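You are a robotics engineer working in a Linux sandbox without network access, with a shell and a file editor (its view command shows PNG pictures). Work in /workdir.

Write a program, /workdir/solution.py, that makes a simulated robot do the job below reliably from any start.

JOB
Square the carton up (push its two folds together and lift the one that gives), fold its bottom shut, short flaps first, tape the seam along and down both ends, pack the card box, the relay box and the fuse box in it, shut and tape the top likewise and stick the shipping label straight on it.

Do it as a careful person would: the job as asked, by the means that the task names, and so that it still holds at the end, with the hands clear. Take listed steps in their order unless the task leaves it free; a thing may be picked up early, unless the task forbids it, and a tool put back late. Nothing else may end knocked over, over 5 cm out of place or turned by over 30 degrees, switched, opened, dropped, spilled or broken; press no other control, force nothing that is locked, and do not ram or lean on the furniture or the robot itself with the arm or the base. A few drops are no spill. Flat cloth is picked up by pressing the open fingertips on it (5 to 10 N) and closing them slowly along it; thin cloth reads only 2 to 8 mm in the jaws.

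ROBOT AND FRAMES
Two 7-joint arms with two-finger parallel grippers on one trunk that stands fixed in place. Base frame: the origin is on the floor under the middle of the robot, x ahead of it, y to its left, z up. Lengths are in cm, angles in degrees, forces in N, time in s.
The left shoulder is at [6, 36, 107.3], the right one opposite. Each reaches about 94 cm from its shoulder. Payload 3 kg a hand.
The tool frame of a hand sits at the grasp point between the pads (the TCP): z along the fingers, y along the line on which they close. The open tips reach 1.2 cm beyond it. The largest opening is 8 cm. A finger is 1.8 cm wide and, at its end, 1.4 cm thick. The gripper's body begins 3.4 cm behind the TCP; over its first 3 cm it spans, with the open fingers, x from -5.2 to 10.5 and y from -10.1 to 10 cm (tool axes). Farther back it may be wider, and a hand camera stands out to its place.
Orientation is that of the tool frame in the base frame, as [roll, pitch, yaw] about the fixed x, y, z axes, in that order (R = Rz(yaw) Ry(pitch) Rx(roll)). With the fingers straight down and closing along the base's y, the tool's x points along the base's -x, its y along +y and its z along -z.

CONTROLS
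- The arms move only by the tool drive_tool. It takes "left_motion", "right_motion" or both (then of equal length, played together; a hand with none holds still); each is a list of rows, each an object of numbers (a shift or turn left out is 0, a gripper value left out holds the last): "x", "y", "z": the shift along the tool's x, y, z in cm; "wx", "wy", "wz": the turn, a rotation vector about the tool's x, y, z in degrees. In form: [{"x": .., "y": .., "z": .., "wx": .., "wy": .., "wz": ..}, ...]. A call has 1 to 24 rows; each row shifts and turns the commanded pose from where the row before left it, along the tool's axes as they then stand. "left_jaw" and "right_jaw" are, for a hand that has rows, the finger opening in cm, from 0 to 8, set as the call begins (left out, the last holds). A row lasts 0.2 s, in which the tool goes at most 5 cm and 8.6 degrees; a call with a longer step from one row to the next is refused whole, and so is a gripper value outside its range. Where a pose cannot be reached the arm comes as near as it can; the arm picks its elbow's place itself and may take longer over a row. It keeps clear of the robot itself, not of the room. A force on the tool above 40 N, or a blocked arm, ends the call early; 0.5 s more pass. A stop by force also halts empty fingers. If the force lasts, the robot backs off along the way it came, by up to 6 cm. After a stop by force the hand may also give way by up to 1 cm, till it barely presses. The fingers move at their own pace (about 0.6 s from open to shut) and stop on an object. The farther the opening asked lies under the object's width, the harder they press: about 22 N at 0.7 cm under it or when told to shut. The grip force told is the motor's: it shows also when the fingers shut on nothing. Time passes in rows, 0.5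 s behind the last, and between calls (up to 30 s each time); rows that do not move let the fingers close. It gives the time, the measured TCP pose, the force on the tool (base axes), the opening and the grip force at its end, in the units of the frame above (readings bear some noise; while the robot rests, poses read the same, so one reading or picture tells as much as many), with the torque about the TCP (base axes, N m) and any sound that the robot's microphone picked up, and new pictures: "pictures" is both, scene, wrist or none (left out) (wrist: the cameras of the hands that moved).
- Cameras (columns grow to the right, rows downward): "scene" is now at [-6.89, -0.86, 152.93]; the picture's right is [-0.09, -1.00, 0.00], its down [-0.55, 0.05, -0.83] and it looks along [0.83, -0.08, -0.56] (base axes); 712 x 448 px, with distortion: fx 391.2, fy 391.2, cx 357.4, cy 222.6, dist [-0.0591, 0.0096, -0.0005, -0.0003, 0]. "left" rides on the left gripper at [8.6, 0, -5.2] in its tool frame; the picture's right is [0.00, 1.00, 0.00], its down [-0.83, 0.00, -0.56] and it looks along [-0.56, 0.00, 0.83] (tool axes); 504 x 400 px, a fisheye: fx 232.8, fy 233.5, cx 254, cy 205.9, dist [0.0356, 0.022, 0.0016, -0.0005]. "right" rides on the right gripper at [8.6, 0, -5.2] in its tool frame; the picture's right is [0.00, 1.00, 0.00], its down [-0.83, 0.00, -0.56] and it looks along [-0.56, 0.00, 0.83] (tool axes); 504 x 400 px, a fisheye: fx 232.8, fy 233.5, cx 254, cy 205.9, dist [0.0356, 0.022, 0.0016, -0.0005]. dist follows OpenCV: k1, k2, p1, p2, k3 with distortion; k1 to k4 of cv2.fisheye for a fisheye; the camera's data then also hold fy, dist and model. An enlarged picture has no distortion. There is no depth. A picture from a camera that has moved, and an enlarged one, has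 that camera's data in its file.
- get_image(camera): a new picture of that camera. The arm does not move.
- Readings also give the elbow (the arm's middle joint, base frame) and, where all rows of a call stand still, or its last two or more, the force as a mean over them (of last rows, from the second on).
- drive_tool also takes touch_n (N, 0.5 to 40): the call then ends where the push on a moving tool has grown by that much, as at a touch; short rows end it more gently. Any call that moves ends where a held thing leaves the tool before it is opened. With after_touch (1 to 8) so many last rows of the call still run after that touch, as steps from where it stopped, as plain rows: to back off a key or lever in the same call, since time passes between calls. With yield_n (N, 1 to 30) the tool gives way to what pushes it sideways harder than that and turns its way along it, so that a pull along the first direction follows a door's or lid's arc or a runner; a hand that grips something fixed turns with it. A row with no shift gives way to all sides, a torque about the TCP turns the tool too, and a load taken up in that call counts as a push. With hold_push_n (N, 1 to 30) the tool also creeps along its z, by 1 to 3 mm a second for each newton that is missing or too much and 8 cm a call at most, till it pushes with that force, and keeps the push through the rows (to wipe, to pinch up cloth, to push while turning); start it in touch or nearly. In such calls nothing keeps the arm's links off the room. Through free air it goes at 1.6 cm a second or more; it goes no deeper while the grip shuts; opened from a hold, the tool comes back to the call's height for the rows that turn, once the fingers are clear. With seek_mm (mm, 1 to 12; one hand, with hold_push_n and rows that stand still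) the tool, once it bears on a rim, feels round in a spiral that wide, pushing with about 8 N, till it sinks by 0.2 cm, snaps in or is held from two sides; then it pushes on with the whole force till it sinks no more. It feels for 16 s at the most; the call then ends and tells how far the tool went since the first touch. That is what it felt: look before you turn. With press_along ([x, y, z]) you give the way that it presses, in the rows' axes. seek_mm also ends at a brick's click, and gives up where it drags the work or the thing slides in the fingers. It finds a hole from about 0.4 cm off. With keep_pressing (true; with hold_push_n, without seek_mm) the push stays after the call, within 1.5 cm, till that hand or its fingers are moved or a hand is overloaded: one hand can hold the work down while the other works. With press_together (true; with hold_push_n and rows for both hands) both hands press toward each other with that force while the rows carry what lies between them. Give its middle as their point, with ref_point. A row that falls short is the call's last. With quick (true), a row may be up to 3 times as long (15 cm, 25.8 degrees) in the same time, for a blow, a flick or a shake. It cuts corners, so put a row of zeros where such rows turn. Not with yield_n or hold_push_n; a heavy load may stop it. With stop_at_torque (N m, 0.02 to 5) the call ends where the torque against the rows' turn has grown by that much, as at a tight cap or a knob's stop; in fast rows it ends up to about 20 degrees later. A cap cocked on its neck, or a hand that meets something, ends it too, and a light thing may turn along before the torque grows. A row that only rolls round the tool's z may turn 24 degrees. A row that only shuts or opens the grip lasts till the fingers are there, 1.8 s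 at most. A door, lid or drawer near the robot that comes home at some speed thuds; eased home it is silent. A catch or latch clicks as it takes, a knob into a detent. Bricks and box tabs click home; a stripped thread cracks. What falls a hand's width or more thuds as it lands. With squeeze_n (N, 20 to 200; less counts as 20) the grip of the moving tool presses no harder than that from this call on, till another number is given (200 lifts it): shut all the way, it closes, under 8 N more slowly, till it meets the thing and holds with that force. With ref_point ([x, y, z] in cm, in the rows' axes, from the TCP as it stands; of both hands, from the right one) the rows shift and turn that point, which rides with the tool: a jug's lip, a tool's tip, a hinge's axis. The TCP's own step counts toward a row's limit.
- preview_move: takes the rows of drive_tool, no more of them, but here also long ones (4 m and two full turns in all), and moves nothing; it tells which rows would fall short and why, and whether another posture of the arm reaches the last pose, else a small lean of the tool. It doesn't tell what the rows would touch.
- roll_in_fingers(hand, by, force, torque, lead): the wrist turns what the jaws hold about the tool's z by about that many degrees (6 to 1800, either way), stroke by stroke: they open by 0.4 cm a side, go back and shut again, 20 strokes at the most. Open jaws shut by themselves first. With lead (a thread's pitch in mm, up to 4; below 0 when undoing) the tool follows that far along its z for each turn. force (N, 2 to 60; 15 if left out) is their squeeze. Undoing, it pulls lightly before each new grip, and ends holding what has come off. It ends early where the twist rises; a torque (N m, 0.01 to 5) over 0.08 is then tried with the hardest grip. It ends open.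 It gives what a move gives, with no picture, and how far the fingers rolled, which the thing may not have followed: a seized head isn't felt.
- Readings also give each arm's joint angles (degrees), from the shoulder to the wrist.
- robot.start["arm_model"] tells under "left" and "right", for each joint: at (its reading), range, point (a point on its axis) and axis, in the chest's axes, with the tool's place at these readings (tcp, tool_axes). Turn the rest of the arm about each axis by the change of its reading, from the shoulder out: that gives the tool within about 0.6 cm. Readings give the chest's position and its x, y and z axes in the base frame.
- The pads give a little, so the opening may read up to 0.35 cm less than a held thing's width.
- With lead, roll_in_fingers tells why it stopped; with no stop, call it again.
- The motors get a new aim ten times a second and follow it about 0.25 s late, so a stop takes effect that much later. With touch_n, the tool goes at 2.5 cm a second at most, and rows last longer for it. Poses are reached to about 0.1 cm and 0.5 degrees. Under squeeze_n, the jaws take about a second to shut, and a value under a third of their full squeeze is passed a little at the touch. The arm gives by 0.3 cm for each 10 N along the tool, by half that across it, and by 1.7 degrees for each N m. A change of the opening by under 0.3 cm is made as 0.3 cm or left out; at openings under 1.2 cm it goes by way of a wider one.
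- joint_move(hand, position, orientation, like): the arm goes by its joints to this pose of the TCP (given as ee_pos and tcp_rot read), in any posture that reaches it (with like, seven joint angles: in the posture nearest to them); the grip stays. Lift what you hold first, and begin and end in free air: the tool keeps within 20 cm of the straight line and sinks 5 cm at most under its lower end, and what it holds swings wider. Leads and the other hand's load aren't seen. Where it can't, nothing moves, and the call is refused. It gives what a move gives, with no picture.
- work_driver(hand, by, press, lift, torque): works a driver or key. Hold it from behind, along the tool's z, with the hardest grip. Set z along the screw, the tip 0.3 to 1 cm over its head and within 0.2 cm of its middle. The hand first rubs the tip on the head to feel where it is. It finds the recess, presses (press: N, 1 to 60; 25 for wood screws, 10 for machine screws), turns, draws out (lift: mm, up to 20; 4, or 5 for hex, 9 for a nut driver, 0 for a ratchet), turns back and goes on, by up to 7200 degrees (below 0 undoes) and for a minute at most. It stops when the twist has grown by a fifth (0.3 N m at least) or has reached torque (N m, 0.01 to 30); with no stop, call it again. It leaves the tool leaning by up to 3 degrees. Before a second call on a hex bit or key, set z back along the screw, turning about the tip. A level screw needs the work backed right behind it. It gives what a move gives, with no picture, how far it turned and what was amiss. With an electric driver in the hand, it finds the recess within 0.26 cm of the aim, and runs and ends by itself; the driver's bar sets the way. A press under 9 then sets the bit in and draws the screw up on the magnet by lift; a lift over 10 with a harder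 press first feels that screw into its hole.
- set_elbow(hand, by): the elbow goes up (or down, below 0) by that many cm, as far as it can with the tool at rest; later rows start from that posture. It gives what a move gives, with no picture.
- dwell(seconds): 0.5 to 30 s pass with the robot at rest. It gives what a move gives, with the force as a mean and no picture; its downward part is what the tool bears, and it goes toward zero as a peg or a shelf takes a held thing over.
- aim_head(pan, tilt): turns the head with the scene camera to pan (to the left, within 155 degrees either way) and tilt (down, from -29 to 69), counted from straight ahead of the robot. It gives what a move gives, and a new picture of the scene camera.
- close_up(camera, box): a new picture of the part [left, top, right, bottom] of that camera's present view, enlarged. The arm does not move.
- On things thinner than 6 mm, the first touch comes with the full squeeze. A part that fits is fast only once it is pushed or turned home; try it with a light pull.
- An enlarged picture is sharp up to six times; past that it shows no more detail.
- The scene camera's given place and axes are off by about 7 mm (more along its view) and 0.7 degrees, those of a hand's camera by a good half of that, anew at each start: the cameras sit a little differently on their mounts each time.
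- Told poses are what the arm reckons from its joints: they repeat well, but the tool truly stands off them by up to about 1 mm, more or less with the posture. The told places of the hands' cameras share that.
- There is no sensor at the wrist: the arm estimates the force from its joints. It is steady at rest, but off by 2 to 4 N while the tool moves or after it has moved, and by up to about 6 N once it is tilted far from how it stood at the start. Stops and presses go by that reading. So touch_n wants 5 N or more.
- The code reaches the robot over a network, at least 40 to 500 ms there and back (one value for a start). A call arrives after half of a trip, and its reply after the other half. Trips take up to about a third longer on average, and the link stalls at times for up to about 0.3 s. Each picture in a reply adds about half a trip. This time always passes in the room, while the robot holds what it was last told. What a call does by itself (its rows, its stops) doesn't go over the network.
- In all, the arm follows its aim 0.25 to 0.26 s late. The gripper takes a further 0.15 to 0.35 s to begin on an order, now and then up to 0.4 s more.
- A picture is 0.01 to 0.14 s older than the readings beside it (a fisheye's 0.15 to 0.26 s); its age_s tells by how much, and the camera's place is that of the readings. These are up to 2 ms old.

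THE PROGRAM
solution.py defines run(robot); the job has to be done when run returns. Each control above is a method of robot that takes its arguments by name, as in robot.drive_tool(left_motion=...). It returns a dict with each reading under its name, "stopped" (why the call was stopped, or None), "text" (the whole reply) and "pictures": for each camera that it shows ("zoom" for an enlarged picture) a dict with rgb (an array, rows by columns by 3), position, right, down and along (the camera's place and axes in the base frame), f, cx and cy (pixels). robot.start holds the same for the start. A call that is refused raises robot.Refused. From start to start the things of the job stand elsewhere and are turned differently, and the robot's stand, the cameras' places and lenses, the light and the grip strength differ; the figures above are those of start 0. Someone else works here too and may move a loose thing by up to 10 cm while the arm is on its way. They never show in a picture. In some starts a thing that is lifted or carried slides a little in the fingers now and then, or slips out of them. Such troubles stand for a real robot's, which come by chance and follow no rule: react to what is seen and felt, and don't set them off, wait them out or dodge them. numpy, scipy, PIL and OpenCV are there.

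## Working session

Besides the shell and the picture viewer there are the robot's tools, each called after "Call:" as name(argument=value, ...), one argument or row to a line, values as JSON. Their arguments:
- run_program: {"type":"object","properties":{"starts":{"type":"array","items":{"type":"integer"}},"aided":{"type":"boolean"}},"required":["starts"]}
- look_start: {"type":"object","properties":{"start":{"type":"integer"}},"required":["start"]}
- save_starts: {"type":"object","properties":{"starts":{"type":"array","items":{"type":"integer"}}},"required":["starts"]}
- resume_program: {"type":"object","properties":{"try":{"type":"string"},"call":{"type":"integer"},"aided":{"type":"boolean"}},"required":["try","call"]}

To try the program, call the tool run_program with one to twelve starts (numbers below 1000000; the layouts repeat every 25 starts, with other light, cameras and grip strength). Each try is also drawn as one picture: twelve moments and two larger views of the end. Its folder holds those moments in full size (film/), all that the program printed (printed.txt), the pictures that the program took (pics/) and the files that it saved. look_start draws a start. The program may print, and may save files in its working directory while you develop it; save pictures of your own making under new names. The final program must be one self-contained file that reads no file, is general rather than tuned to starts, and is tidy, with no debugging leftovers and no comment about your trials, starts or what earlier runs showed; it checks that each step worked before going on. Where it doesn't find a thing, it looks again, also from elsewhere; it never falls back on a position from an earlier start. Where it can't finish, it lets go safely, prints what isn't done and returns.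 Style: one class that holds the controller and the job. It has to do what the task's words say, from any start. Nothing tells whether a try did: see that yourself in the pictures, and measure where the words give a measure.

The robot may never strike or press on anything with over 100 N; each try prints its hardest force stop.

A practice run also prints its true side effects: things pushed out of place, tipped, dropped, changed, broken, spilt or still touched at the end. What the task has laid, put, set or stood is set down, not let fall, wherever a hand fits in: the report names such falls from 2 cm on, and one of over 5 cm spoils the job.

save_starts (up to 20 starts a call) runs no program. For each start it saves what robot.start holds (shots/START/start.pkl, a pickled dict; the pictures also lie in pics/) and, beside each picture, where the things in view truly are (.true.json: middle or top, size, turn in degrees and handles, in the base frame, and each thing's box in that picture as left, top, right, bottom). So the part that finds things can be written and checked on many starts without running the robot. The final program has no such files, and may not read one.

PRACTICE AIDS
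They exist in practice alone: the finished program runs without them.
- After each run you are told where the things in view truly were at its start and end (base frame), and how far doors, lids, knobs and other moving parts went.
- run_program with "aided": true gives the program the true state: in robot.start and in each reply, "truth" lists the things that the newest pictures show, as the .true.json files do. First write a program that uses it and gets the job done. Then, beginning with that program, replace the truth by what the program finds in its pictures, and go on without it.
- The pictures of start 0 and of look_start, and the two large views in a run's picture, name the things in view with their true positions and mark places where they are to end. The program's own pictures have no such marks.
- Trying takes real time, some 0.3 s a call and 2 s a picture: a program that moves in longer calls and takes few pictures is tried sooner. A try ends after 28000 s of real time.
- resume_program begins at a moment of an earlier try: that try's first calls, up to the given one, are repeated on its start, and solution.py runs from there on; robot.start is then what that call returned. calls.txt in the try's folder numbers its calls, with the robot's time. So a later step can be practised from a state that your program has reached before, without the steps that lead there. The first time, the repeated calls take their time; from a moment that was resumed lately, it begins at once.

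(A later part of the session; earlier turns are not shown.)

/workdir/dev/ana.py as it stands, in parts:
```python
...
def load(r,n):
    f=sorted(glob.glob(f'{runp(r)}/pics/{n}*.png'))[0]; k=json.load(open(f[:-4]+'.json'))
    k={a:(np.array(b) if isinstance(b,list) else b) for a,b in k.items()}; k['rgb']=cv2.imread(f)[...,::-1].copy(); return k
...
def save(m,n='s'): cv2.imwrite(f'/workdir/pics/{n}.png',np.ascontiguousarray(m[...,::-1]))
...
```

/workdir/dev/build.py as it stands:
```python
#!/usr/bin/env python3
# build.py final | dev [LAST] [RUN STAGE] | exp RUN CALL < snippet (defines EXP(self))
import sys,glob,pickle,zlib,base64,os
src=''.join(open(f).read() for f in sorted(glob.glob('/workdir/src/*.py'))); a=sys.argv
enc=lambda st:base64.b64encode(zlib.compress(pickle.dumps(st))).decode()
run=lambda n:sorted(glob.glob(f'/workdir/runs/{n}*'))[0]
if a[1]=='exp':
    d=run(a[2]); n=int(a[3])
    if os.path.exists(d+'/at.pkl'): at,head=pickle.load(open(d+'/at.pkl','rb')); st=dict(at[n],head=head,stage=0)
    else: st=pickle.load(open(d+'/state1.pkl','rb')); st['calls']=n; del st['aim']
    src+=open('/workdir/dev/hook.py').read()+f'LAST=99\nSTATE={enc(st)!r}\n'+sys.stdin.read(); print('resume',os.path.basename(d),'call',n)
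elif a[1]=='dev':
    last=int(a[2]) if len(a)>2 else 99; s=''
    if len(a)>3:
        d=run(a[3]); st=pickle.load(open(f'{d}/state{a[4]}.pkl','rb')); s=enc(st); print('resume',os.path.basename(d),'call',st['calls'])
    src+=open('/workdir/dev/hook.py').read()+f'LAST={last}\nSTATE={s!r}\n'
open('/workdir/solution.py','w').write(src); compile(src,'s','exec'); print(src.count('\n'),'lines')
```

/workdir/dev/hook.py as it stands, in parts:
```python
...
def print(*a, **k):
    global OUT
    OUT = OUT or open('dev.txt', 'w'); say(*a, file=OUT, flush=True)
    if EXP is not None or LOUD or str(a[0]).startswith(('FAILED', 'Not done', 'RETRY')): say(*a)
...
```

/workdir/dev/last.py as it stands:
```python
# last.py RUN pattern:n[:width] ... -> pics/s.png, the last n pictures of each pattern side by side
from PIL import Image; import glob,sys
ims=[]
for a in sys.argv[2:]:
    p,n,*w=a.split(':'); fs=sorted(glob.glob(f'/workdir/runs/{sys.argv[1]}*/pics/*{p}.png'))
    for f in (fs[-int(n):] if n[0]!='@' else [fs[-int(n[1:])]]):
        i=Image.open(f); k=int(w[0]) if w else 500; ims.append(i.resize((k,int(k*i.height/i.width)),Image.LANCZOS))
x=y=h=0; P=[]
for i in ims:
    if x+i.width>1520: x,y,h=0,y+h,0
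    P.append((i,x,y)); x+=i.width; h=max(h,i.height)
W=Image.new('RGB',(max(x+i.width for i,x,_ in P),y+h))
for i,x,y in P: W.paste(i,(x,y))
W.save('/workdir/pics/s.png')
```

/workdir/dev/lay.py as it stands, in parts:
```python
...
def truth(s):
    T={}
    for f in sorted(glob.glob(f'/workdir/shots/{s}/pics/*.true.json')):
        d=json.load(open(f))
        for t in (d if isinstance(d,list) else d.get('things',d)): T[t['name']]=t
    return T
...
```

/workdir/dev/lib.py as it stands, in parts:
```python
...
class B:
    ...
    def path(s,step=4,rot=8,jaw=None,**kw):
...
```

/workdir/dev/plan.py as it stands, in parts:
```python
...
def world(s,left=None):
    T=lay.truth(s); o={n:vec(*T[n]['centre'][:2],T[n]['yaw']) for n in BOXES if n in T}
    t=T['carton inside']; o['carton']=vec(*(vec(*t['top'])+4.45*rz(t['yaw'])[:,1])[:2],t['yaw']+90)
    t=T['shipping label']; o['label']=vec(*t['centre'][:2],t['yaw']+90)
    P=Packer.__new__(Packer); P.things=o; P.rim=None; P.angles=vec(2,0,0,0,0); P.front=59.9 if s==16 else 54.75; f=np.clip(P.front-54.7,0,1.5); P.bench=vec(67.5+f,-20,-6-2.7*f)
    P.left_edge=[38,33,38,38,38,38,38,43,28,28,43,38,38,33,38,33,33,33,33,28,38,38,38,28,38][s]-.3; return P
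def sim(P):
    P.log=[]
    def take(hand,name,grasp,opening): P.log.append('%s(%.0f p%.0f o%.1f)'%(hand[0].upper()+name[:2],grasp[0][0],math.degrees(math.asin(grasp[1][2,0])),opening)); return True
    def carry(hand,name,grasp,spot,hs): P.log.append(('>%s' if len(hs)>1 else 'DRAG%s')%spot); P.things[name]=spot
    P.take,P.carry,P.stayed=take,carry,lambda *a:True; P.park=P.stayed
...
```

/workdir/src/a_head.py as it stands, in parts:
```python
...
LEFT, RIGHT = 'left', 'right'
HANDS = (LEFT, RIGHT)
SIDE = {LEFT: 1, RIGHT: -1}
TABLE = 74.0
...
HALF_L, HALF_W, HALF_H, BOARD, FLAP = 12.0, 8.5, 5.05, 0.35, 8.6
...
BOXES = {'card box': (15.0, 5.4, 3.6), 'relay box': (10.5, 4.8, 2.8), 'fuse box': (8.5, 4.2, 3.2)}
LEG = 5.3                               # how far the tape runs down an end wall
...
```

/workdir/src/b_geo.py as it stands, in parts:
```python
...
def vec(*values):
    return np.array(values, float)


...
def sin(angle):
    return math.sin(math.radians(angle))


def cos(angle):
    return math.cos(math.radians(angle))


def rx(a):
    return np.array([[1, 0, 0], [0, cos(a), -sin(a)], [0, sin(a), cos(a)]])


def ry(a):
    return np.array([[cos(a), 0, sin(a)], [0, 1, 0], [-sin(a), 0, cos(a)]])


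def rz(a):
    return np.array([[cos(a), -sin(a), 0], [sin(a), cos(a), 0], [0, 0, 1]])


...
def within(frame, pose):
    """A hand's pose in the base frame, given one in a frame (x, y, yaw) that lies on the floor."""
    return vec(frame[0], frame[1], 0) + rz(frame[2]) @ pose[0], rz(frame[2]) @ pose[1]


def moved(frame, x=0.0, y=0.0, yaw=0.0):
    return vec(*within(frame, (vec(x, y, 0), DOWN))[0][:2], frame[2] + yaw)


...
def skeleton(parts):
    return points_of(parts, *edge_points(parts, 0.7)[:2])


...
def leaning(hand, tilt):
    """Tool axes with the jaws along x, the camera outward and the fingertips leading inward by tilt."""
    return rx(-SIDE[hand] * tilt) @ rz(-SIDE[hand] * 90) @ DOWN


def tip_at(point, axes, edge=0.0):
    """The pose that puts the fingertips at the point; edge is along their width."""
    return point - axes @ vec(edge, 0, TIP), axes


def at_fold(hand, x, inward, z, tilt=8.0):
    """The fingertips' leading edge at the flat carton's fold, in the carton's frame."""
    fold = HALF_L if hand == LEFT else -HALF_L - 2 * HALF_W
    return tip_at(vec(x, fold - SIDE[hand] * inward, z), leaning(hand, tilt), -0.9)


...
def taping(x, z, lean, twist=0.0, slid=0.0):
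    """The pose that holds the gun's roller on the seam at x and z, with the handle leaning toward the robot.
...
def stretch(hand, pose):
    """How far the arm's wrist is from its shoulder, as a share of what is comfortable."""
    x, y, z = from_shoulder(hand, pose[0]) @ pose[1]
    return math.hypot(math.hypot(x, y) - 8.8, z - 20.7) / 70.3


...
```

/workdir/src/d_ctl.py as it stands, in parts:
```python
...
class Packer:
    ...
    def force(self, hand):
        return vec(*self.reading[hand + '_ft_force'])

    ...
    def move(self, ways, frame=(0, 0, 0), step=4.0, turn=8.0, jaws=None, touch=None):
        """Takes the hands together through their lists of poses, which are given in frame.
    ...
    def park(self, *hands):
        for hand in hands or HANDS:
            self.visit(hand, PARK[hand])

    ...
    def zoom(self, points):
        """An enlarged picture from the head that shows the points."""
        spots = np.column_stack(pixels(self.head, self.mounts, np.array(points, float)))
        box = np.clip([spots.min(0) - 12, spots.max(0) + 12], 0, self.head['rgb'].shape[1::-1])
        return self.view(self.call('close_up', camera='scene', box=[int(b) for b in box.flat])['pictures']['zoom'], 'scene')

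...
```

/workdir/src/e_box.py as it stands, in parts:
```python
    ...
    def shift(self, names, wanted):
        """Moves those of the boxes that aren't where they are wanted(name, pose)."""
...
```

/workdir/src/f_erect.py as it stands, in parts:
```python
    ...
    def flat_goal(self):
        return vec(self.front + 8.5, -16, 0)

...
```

Call:
resume_program(
  try="078_start4",
  call=76,
  aided=true,
)

```text
start 4: the program ran to its end; ended at 161 s after 22 calls; force stops 0; side effects: none; picture: runs/081_start4/film.png
truly, at the start (base frame, cm): carton middle [69.7, -19.7, 74.2], turned -75.0 degrees; card box middle [68.2, -1.7, 75.8], turned -2.0 degrees; carton inside top [65.4, -20.9, 82.8], turned -75.0 degrees; relay box middle [70.2, 13.7, 75.4], turned -9.0 degrees; fuse box middle [69.3, 24.4, 75.6], turned -81.0 degrees; shipping label middle [89.8, 4.4, 81.5], turned -118.0 degrees; carton back bottom flap middle [65.2, -38.6, 75.2], turned to 0.0 degrees (shut 90.0, open 0.0); carton front bottom flap middle [60.7, -22.2, 74.2], turned to 0.0 degrees (shut 90.0, open 0.0); carton left bottom flap middle [60.1, -18.7, 74.9], turned to 0.0 degrees (shut 90.0, open 0.0); carton back wall middle [74.2, -36.1, 75.2], turned to 178.0 degrees (shut 90.0, open 0.0); carton left wall middle [68.8, -16.3, 74.9], turned to 2.0 degrees (shut 90.0, open 0.0); carton back top flap middle [83.3, -33.6, 75.2], turned to 0.0 degrees (shut 90.0, open 0.0); carton front top flap middle [78.7, -17.2, 74.2], turned to 0.0 degrees (shut 90.0, open 0.0); carton left top flap middle [77.4, -14.0, 74.9], turned to 0.0 degrees (shut 90.0, open 0.0); label feeder middle [92.1, 3.2, 77.7], turned -118.0 degrees; red tape gun middle [80.8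, -56.4, 76.9], turned 0.0 degrees
truly, at the end (base frame, cm): carton middle [69.7, -19.7, 74.2], turned -75.0 degrees; card box middle [68.0, 34.4, 75.8], turned 0.0 degrees; carton inside top [65.4, -20.9, 82.8], turned -75.0 degrees; relay box middle [74.7, 13.4, 75.4], turned 0.0 degrees; fuse box middle [61.4, 23.0, 75.6], turned -82.0 degrees; shipping label middle [89.8, 4.4, 81.5], turned -118.0 degrees; label feeder middle [92.1, 3.2, 77.7], turned -118.0 degrees; carton left wall middle [68.8, -16.3, 74.9], turned to 2.0 degrees (shut 90.0, open 0.0); carton left top flap middle [77.4, -14.0, 74.9], turned to 0.0 degrees (shut 90.0, open 0.0); carton left bottom flap middle [60.1, -18.7, 74.9], turned to 0.0 degrees (shut 90.0, open 0.0); carton front top flap middle [78.7, -17.2, 74.2], turned to 0.0 degrees (shut 90.0, open 0.0)
truly, parts that move: carton back bottom flap turns from 90 (shut) to 0 (open) degrees: 0 at the start, 0 to 0 on the way, 0 at the end; carton front bottom flap turns from 90 (shut) to 0 (open) degrees: 0 at the start, 0 to 0 on the way, 0 at the end; carton left bottom flap turns from 90 (shut) to 0 (open) degrees: 0 at the start, 0 to 0 on the way, 0 at the end; carton back wall turns from 90 (shut) to 0 (open) degrees: 178 at the start, 178 to 178 on the way, 178 at the end; carton left wall turns from 90 (shut) to 0 (open) degrees: 2 at the start, 2 to 2 on the way, 2 at the end; carton back top flap turns from 90 (shut) to 0 (open) degrees: 0 at the start, 0 to 0 on the way, 0 at the end; carton front top flap turns from 90 (shut) to 0 (open) degrees: 0 at the start, 0 to 0 on the way, 0 at the end; carton left top flap turns from 90 (shut) to 0 (open) degrees: 0 at the start, 0 to 0 on the way, 0 at the end
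4.1 {} 4.17 2.6 
5 {} 4.98 0.1 
4.0 {} 4.17 5.2 
5 {} 4.96 0.1 
3.9 {} 4.14 9.8 
5 {} 5.04 0.0 
3.8 {} 4.12 15.2 
5 {} 5.04 0.0 
3.7 {} 4.12 19.2 
5 {} 5.01 0.1 
3.85 {'squeeze_n': 20} 4.12 12.0 
5 {'squeeze_n': 20} 5.04 0.0 
3.7 {'squeeze_n': 20} 4.12 17.7 
5 {'squeeze_n': 20} 5.01 0.0 
3.2 {'squeeze_n': 20} 4.12 18.2 
5 {'squeeze_n': 20} 5.01 0.1 
0 {'squeeze_n': 20} 4.12 17.8 
5 {'squeeze_n': 20} 5.01 0.1 
3.85 {'squeeze_n': 20} 3.81 0.1 
5 {'squeeze_n': 20} 5.01 0.0 
3.2 {'squeeze_n': 20} 3.22 0.1 
== 0 exp: call 98 t 161 real 34 lb=0 fb=0 lw=2 lt=0 ft=0
```

```bash
cd /workdir && grep "fit.*box l" runs/077_start3/dev.txt | head -4; dev/build.py exp 078_start6 228 <<'EOF'
def EXP(self):
    top, end, carton = self.rim + 0.2, HALF_L + BOARD + 1.2, self.things['carton']
    def roll(y, x, z, lean, step=1.5):
        self.heard = ''
        self.move({RIGHT: [taping(x, top + z, lean, 0, 0)]}, moved(carton, 0, y), step, 4)
        print(y, x, z, lean, self.force(RIGHT).round(0), np.round(self.reading['right_joint angles']).astype(int), self.heard)
    roll(0, -end - 1.5, -LEG, 97)
    for y in (-4, -8, -12, -16): roll(y, -end - 2.5, -LEG, 97)
    self.zoom(skeleton(self.carton(carton)))
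    for s in (0.25, 0.5, 0.75, 1): roll(-18, -end - 2.5 + 13 * s, -LEG + 16 * s, 97 - 97 * s, 3)
    self.park(LEFT)
    self.zoom(skeleton(self.carton(carton)))
    self.gun()
EOF
```

```text
   fit card box l [68.3  0.   4. ] 0.82 err [0. 0. 0.]
   fit card box l [72.8 16.3  0. ] 0.74 err [0.1 0.  0. ]
   fit relay box l [67.3  8.4 -4. ] 1.00 err [-0.  -0.1 -0. ]
   fit relay box l [75.7  7.4  0. ] 0.61 err [-0.1  0.1  0. ]
resume 078_start6 call 228
1441 lines
```

Call:
resume_program(
  try="078_start6",
  call=228,
  aided=true,
)

```text
start 6: the program ran to its end; ended at 464 s after 14 calls; force stops 0; side effects: sp gun is still touched; picture: runs/082_start6/film.png
truly, at the start (base frame, cm): carton middle [66.1, -23.3, 74.2], turned -87.0 degrees; card box middle [70.3, -0.7, 75.8], turned 2.0 degrees; carton inside top [61.6, -23.5, 82.8], turned -87.0 degrees; relay box middle [67.5, 24.6, 75.4], turned -122.0 degrees; fuse box middle [62.8, 9.2, 75.6], turned -171.0 degrees; shipping label middle [88.3, 2.1, 81.5], turned -55.0 degrees; carton back bottom flap middle [57.7, -40.7, 75.2], turned to 0.0 degrees (shut 90.0, open 0.0); carton back wall middle [67.0, -40.2, 75.2], turned to 178.0 degrees (shut 90.0, open 0.0); carton front bottom flap middle [56.7, -23.8, 74.2], turned to 0.0 degrees (shut 90.0, open 0.0); carton left bottom flap middle [56.9, -20.3, 74.9], turned to 0.0 degrees (shut 90.0, open 0.0); carton left wall middle [65.9, -19.8, 74.9], turned to 2.0 degrees (shut 90.0, open 0.0); carton back top flap middle [76.4, -39.7, 75.2], turned to 0.0 degrees (shut 90.0, open 0.0); carton front top flap middle [75.5, -22.7, 74.2], turned to 0.0 degrees (shut 90.0, open 0.0); carton left top flap middle [74.9, -19.3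, 74.9], turned to 0.0 degrees (shut 90.0, open 0.0); label feeder middle [90.5, 3.6, 77.7], turned -55.0 degrees
truly, at the end (base frame, cm): carton middle [67.9, -11.3, 87.6], turned 177.0 degrees; card box middle [77.7, 13.8, 75.8], turned 0.0 degrees; carton inside top [67.5, -20.0, 92.1], turned 177.0 degrees; relay box middle [67.2, 24.3, 75.4], turned 180.0 degrees; fuse box middle [62.5, 31.8, 75.6], turned -180.0 degrees; shipping label middle [88.3, 2.1, 81.5], turned -55.0 degrees; red tape gun middle [66.6, -38.2, 117.7], turned -112.0 degrees; carton back bottom flap middle [66.6, -24.3, 92.7], turned to 90.0 degrees (shut 90.0, open 0.0); carton right bottom flap middle [59.3, -19.8, 92.3], turned to 90.0 degrees (shut 90.0, open 0.0); carton back wall middle [66.4, -28.6, 87.6], turned to 92.2 degrees (shut 90.0, open 0.0); carton left bottom flap middle [75.0, -20.2, 92.3], turned to 90.7 degrees (shut 90.0, open 0.0); carton front bottom flap middle [67.7, -15.6, 92.7], turned to 90.3 degrees (shut 90.0, open 0.0); carton right wall middle [55.0, -19.4, 87.6], turned to 87.8 degrees (shut 90.0, open 0.0); carton left wall middle [79.3, -20.5, 87.6], turned to 87.8 degrees (shut 90.0, open 0.0); carton back top flap middle [66.4, -28.5, 78.3], turned to 1.5 degrees (shut 90.0, open 0.0)
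truly, parts that move: carton back bottom flap turns from 90 (shut) to 0 (open) degrees: 0 at the start, -0.1 to 90.3 on the way, 90 at the end; carton back wall turns from 90 (shut) to 0 (open) degrees: 178 at the start, 47.7 to 178 on the way, 92.2 at the end; carton front bottom flap turns from 90 (shut) to 0 (open) degrees: 0 at the start, 0 to 90.3 on the way, 90.3 at the end; carton left bottom flap turns from 90 (shut) to 0 (open) degrees: 0 at the start, 0 to 171.1 on the way, 90.7 at the end; carton left wall turns from 90 (shut) to 0 (open) degrees: 2 at the start, 2 to 132.3 on the way, 87.8 at the end; carton back top flap turns from 90 (shut) to 0 (open) degrees: 0 at the start, -0.5 to 1.5 on the way, 1.5 at the end; carton front top flap turns from 90 (shut) to 0 (open) degrees: 0 at the start, -0.2 to 4.8 on the way, 2 at the end; carton left top flap turns from 90 (shut) to 0 (open) degrees: 0 at the start, 0 to 0 on the way, -0 at the end
0 -15.049999999999999 -5.3 97 [ 4. -4. -5.] [  84  -70 -116  170   90   28 -117] 
-4 -16.049999999999997 -5.3 97 [ 4. -4. -5.] [  81  -51 -116  174   82   44 -107] 
-8 -16.049999999999997 -5.3 97 [ 2. -4. -4.] [  86  -32 -123  174   78   64 -102] heard: snap
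-12 -16.049999999999997 -5.3 97 [ 2. -3. -5.] [  81  -28 -127  172   69   69  -97] 
-16 -16.049999999999997 -5.3 97 [ 3. -3. -4.] [  77  -26 -130  170   60   73  -93] 
-18 -12.799999999999997 -1.2999999999999998 72.75 [ 3. -3. -5.] [  85   30 -124  169   81  115  -51] 
-18 -9.549999999999997 2.7 48.5 [ 3. -4. -6.] [  89   40 -128  154   87  119   -7] 
-18 -6.299999999999997 6.7 24.25 [ 1. -3. -5.] [  80   28 -117  129   84  113   29] 
-18 -3.049999999999997 10.7 0 [ 2. -1. -4.] [ 38  26 -74  98  85 116  62] 
   gun centre off [-0.02  0.06  0.19] handle [-0.07 -0.   -0.04]
== 0 exp: call 242 t 462 real 35 bw=92 bb=90 rb=90 lb=91 fb=90 lw=88 rw=88 bt=2
```

```bash
cd /workdir && python3 dev/last.py 082 zoom:2:520
```

```text
(no output)
```

View /workdir/pics/s.png

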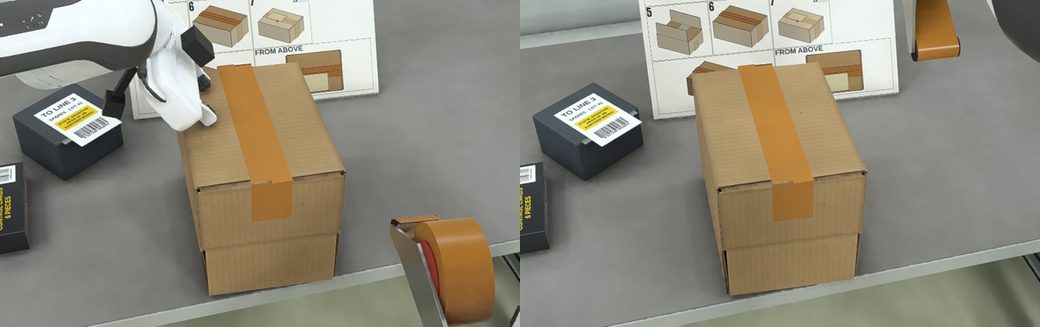

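```bash
cd /workdir
cat dev/lay.py | head -20; cat > dev/t7.py <<'EOF'
import sys; sys.path.insert(0,'/workdir/dev')
from plan import *
import plan, lay
def af(hand, x, inward, z, swivel):
    fold = HALF_L if hand == LEFT else -HALF_L - 2 * HALF_W
    axes = rx(-SIDE[hand] * 8) @ rz(swivel) @ leaning(hand, 0)
    lead = 0.9 * abs(cos(swivel)) + 1.4 * abs(sin(swivel))
    return tip_at(vec(x, fold + SIDE[hand] * (lead - inward), z), axes)
for s in range(25):
    P = world(s); sim(P); T = lay.truth(s)
    if 'red tape gun' in T: P.things['gun'] = vec(*T['red tape gun']['centre'][:2], T['red tape gun']['yaw'])
    P.shift(list(BOXES), P.out_of_the_way); goal = P.flat_goal(); out = []
    for hand in HANDS:
        def room(x, sw):
            poses = [within(f, af(hand, x, -1, TABLE + .2, sw)) for f in np.linspace(P.things['carton'], goal, 5)]
            return P.room(poses, 0, 'carton') - 50 * max(stretch(hand, poses[0]) - .99, 0)
        out.append(hand[0] + ' ' + ' '.join('%d:%.1f' % (x, room(x, 0)) for x in (0, -3, -8, -11)))
        if max(room(x, 0) for x in (0, -3, -8, -11)) < 0.8: out.append('|| ' + ' '.join('%d/%d:%.1f' % (x, sw, room(x, sw)) for x in (0, -3, -8, -11) for sw in (-90,-45, 45, 90) if room(x, sw) > .3))
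    open_room = [P.room([within(goal, at_fold(h, 0, -1, TABLE + .3))], 5, 'carton') for h in HANDS]
    print(s, P.things.get('gun'), *out, 'open %.1f %.1f' % tuple(open_room))
EOF
python3 dev/t7.py
```

```text
import sys; sys.path.insert(0,'/workdir/dev')
from lib import *
import json,glob
def truth(s):
    T={}
    for f in sorted(glob.glob(f'/workdir/shots/{s}/pics/*.true.json')):
        d=json.load(open(f))
        for t in (d if isinstance(d,list) else d.get('things',d)): T[t['name']]=t
    return T
def rect(c,sz,yaw):
    R=Rz(yaw)[:2,:2]; return np.array([V(*c[:2])+R@V(a*sz[0]/2,b*sz[1]/2) for a,b in((1,1),(1,-1),(-1,-1),(-1,1))])
if __name__=='__main__':
    ims=[]
    for s in range(25):
        T=truth(s); m=np.full((150,290,3),255,np.uint8); px=lambda P:np.int32(np.stack([(50-P[...,1])*2.2,(112-P[...,0])*2.2],-1))
        cv2.line(m,tuple(px(V(54.5,50))),tuple(px(V(54.5,-90))),(200,200,200)); cv2.line(m,tuple(px(V(45,0))),tuple(px(V(110,0))),(200,200,200))
        ci=T.get('carton inside'); yaw=ci['yaw']; ex=Rz(yaw)@V(1,0,0); ey=Rz(yaw)@V(0,1,0); c=V(*ci['top'])+4.5*ey
        cv2.polylines(m,[px(rect(c+8.5*ex,(41,27.4),yaw))],1,(30,90,160),1)
        lf=c-12*ex
        for n,col in (('card box',(0,0,0)),('relay box',(200,100,0)),('fuse box',(0,190,220)),('label feeder',(120,120,120)),('shipping label',(0,200,0)),('red tape gun',(0,0,255))):
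0 None l 0:-4.8 -3:-2.4 -8:0.8 -11:1.4 r 0:41.0 -3:41.0 -8:41.0 -11:41.0 open 5.5 40.9
1 None l 0:-0.5 -3:2.5 -8:5.2 -11:8.2 r 0:37.6 -3:37.6 -8:37.6 -11:37.6 open 7.7 37.6
2 None l 0:-5.3 -3:-2.1 -8:3.5 -11:4.2 r 0:43.1 -3:43.1 -8:43.1 -11:43.1 open 7.6 43.1
3 None l 0:1.3 -3:2.1 -8:2.1 -11:4.9 r 0:42.6 -3:42.6 -8:42.6 -11:42.6 open 4.4 42.6
4 [ 81. -56.   0.] l 0:4.3 -3:6.4 -8:6.4 -11:6.5 r 0:-0.9 -3:-0.9 -8:0.3 -11:1.0 open 4.3 0.9
5 [ 77. -56.   9.] l 0:-0.9 -3:0.9 -8:2.1 -11:2.1 r 0:0.5 -3:0.6 -8:5.1 -11:8.1 open 4.4 0.5
6 None l 0:4.9 -3:7.4 -8:10.3 -11:10.3 r 0:39.1 -3:40.6 -8:41.1 -11:42.8 open 5.2 39.1
7 [ 78. -54.  32.] l 0:3.4 -3:6.4 -8:9.8 -11:10.1 r 0:-2.2 -3:-2.1 -8:-0.9 -11:-0.9 ||  open 4.4 2.7
8 None l 0:0.4 -3:4.2 -8:10.7 -11:12.6 r 0:34.2 -3:36.3 -8:37.0 -11:37.4 open 7.6 35.8
9 None l 0:-3.4 -3:0.3 -8:4.9 -11:6.8 r 0:32.6 -3:32.6 -8:32.6 -11:32.6 open 4.6 32.6
10 [ 76. -56.  10.] l 0:1.4 -3:2.6 -8:5.2 -11:8.2 r 0:-0.6 -3:0.5 -8:1.5 -11:2.0 open 7.8 0.5
11 None l 0:3.6 -3:6.3 -8:6.3 -11:6.6 r 0:45.2 -3:45.2 -8:45.2 -11:46.5 open 4.4 45.2
12 None l 0:1.3 -3:2.6 -8:4.6 -11:4.9 r 0:42.6 -3:42.6 -8:42.6 -11:42.6 open 4.4 42.6
13 None l 0:-2.2 -3:0.5 -8:4.4 -11:7.4 r 0:35.8 -3:36.3 -8:37.2 -11:37.7 open 7.1 35.8
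14 None l 0:4.1 -3:6.4 -8:8.7 -11:10.2 r 0:48.5 -3:49.0 -8:49.9 -11:50.4 open 5.3 48.5
15 None l 0:-0.5 -3:2.0 -8:3.2 -11:4.8 r 0:37.6 -3:37.6 -8:37.6 -11:37.6 open 4.3 37.6
16 None l 0:4.3 -3:7.3 -8:8.3 -11:8.3 r 0:33.8 -3:33.8 -8:33.8 -11:33.8 open 4.3 33.8
17 None l 0:-0.7 -3:1.7 -8:4.3 -11:6.6 r 0:34.2 -3:34.2 -8:34.2 -11:34.2 open 4.3 34.2
18 None l 0:4.1 -3:8.0 -8:12.2 -11:13.1 r 0:32.7 -3:34.0 -8:35.5 -11:36.0 open 8.8 32.7
19 None l 0:-12.4 -3:-9.4 -8:-3.3 -11:1.0 r 0:31.1 -3:32.4 -8:33.9 -11:33.9 open 5.7 31.1
20 [ 76. -61.  10.] l 0:1.3 -3:2.6 -8:5.2 -11:8.2 r 0:-0.6 -3:0.9 -8:1.8 -11:2.3 open 7.7 4.7
21 None l 0:3.9 -3:5.0 -8:7.6 -11:10.6 r 0:47.5 -3:47.5 -8:47.5 -11:47.5 open 7.1 47.6
22 None l 0:0.5 -3:5.2 -8:8.6 -11:10.0 r 0:44.0 -3:44.0 -8:44.0 -11:44.0 open 9.9 44.0
23 None l 0:0.1 -3:3.3 -8:3.8 -11:6.6 r 0:32.1 -3:33.5 -8:35.0 -11:35.0 open 3.8 32.1
24 None l 0:-3.6 -3:0.9 -8:1.7 -11:1.7 r 0:46.1 -3:45.3 -8:45.2 -11:45.2 open 4.4 47.5
```

```bash
cd /workdir && ls runs/*/state1.pkl | sed 's/runs.//; s/.state1.pkl//' | tr '\n' ' '; cat > dev/t7.py <<'EOF'
import sys; sys.path.insert(0,'/workdir/dev')
from plan import *
import plan, lay, pickle
def af(hand, x, inward, z, roll):
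    fold = HALF_L if hand == LEFT else -HALF_L - 2 * HALF_W
    return tip_at(vec(x, fold - SIDE[hand] * inward, z + 1.4 * sin(roll)), ry(-roll) @ leaning(hand, 8), -0.9)
for s in range(25):
    P = world(s); sim(P); T = lay.truth(s)
    if 'red tape gun' in T: P.things['gun'] = vec(*T['red tape gun']['centre'][:2], T['red tape gun']['yaw'])
    for f in glob.glob(f'/workdir/runs/*_start{s}/state1.pkl'): P.things['gun'] = pickle.load(open(f, 'rb'))['things']['gun']
    if 'gun' not in P.things and s != 19: continue
    P.shift(list(BOXES), P.out_of_the_way); goal = P.flat_goal(); out = []
    for roll in (0, 15, 25):
        def room(hand, x):
            poses = [within(f, af(hand, x, -1, TABLE + .3, roll)) for f in np.linspace(P.things['carton'], goal, 5)]
            return P.room(poses, 0, 'carton') - 50 * max(stretch(hand, poses[0]) - .99, 0)
        out.append('| r%d ' % roll + ' '.join('%.1f' % min(room(h, x) for h in HANDS) for x in (0, -3, -8, -11)))
    open_room = [P.room([within(goal, at_fold(h, 0, -1, TABLE + .3 + .5 * (h == RIGHT)))], 5, 'carton') for h in HANDS]
    print(s, P.things.get('gun'), *out, 'open %.1f %.1f' % tuple(open_room))
EOF
python3 dev/t7.py
```

```text
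045_start0 055_start0 057_start0 059_start0 061_start0 063_start0 064_start0 072_start0 073_start0 077_start1 077_start2 077_start3 077_start5 078_start16 078_start17 078_start2 078_start4 078_start6 078_start7 078_start8 078_start9 079_start17 080_start17 081_start4 082_start6 0 [ 86. -62.   0.] | r0 -4.8 -2.4 0.8 1.4 | r15 -1.9 0.5 1.8 2.7 | r25 -1.0 1.0 2.0 3.9 open 5.5 6.3
1 [ 76. -66.  10.] | r0 -0.6 1.0 1.9 2.4 | r15 0.4 1.5 2.3 2.7 | r25 1.0 1.6 2.4 2.9 open 7.7 9.3
2 [ 74. -59.   9.] | r0 -5.2 -2.1 3.5 4.2 | r15 -1.9 1.4 4.6 5.5 | r25 -0.2 2.3 4.7 6.0 open 7.6 2.8
3 [ 76. -61.  10.] | r0 -0.6 1.0 1.8 2.3 | r15 0.4 1.5 2.2 2.7 | r25 1.1 1.6 2.4 2.9 open 4.4 4.7
4 [ 81. -57.  -0.] | r0 -0.8 -0.8 0.4 0.9 | r15 0.3 0.6 0.8 1.2 | r25 0.3 0.3 0.8 1.2 open 4.3 1.0
5 [ 77. -56.   9.] | r0 -0.9 0.5 2.1 2.1 | r15 0.4 1.6 2.0 2.4 | r25 0.7 1.7 1.7 2.7 open 4.4 1.0
6 [ 85. -61. -13.] | r0 1.5 1.8 1.8 3.5 | r15 1.9 2.2 3.5 4.9 | r25 2.3 3.5 5.6 6.9 open 5.2 5.5
7 [ 78. -54.  32.] | r0 -2.3 -2.1 -0.9 -0.9 | r15 -2.3 -2.0 -0.0 0.4 | r25 -2.6 -1.8 0.2 0.1 open 4.4 2.6
8 [ 75. -75. -12.] | r0 -2.2 -0.6 -0.6 0.5 | r15 -0.7 -0.7 -0.1 0.5 | r25 -1.0 -1.0 0.1 0.2 open 7.6 12.8
9 [ 76. -71.  10.] | r0 -3.4 0.3 1.7 2.3 | r15 0.2 1.5 2.2 2.6 | r25 1.1 1.5 2.3 2.8 open 4.6 10.6
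10 [ 76. -56.  10.] | r0 -0.6 0.5 1.5 2.0 | r15 0.4 1.1 1.9 2.5 | r25 0.5 1.1 2.1 2.7 open 7.8 1.0
16 [ 86. -66.  24.] | r0 0.9 2.4 3.8 6.3 | r15 2.1 2.8 4.8 7.4 | r25 2.5 3.2 5.2 8.2 open 4.3 9.8
17 [ 88. -67.  19.] | r0 -0.7 1.7 4.3 6.6 | r15 2.8 3.9 6.0 8.1 | r25 3.1 4.5 7.3 8.8 open 4.3 14.9
19 None | r0 -12.4 -9.4 -3.3 1.0 | r15 -8.5 -5.8 1.3 5.0 | r25 -6.8 -3.3 3.5 5.6 open 5.7 31.1
20 [ 76. -61.  10.] | r0 -0.6 0.9 1.8 2.3 | r15 0.4 1.5 2.2 2.7 | r25 1.1 1.6 2.4 2.9 open 7.7 4.7
```

```bash
cd /workdir && ls runs/079_start17/pics runs/080_start17/pics | grep png | tail -8; python3 - <<'EOF'
from PIL import Image
import glob
a=[Image.open(sorted(glob.glob(p))[-1]) for p in ('runs/079_start17/pics/*right.png','runs/080_start17/pics/*right.png','runs/078_start17/pics/226_right.png')]
m=Image.new('RGB',(504*3,400))
for i,x in enumerate(a): m.paste(x,(504*i,0))
m.save('pics/s.png')
EOF
```

```text
239_scene.png
240_right.png
242_scene.png
245_right.png
247_scene.png
```

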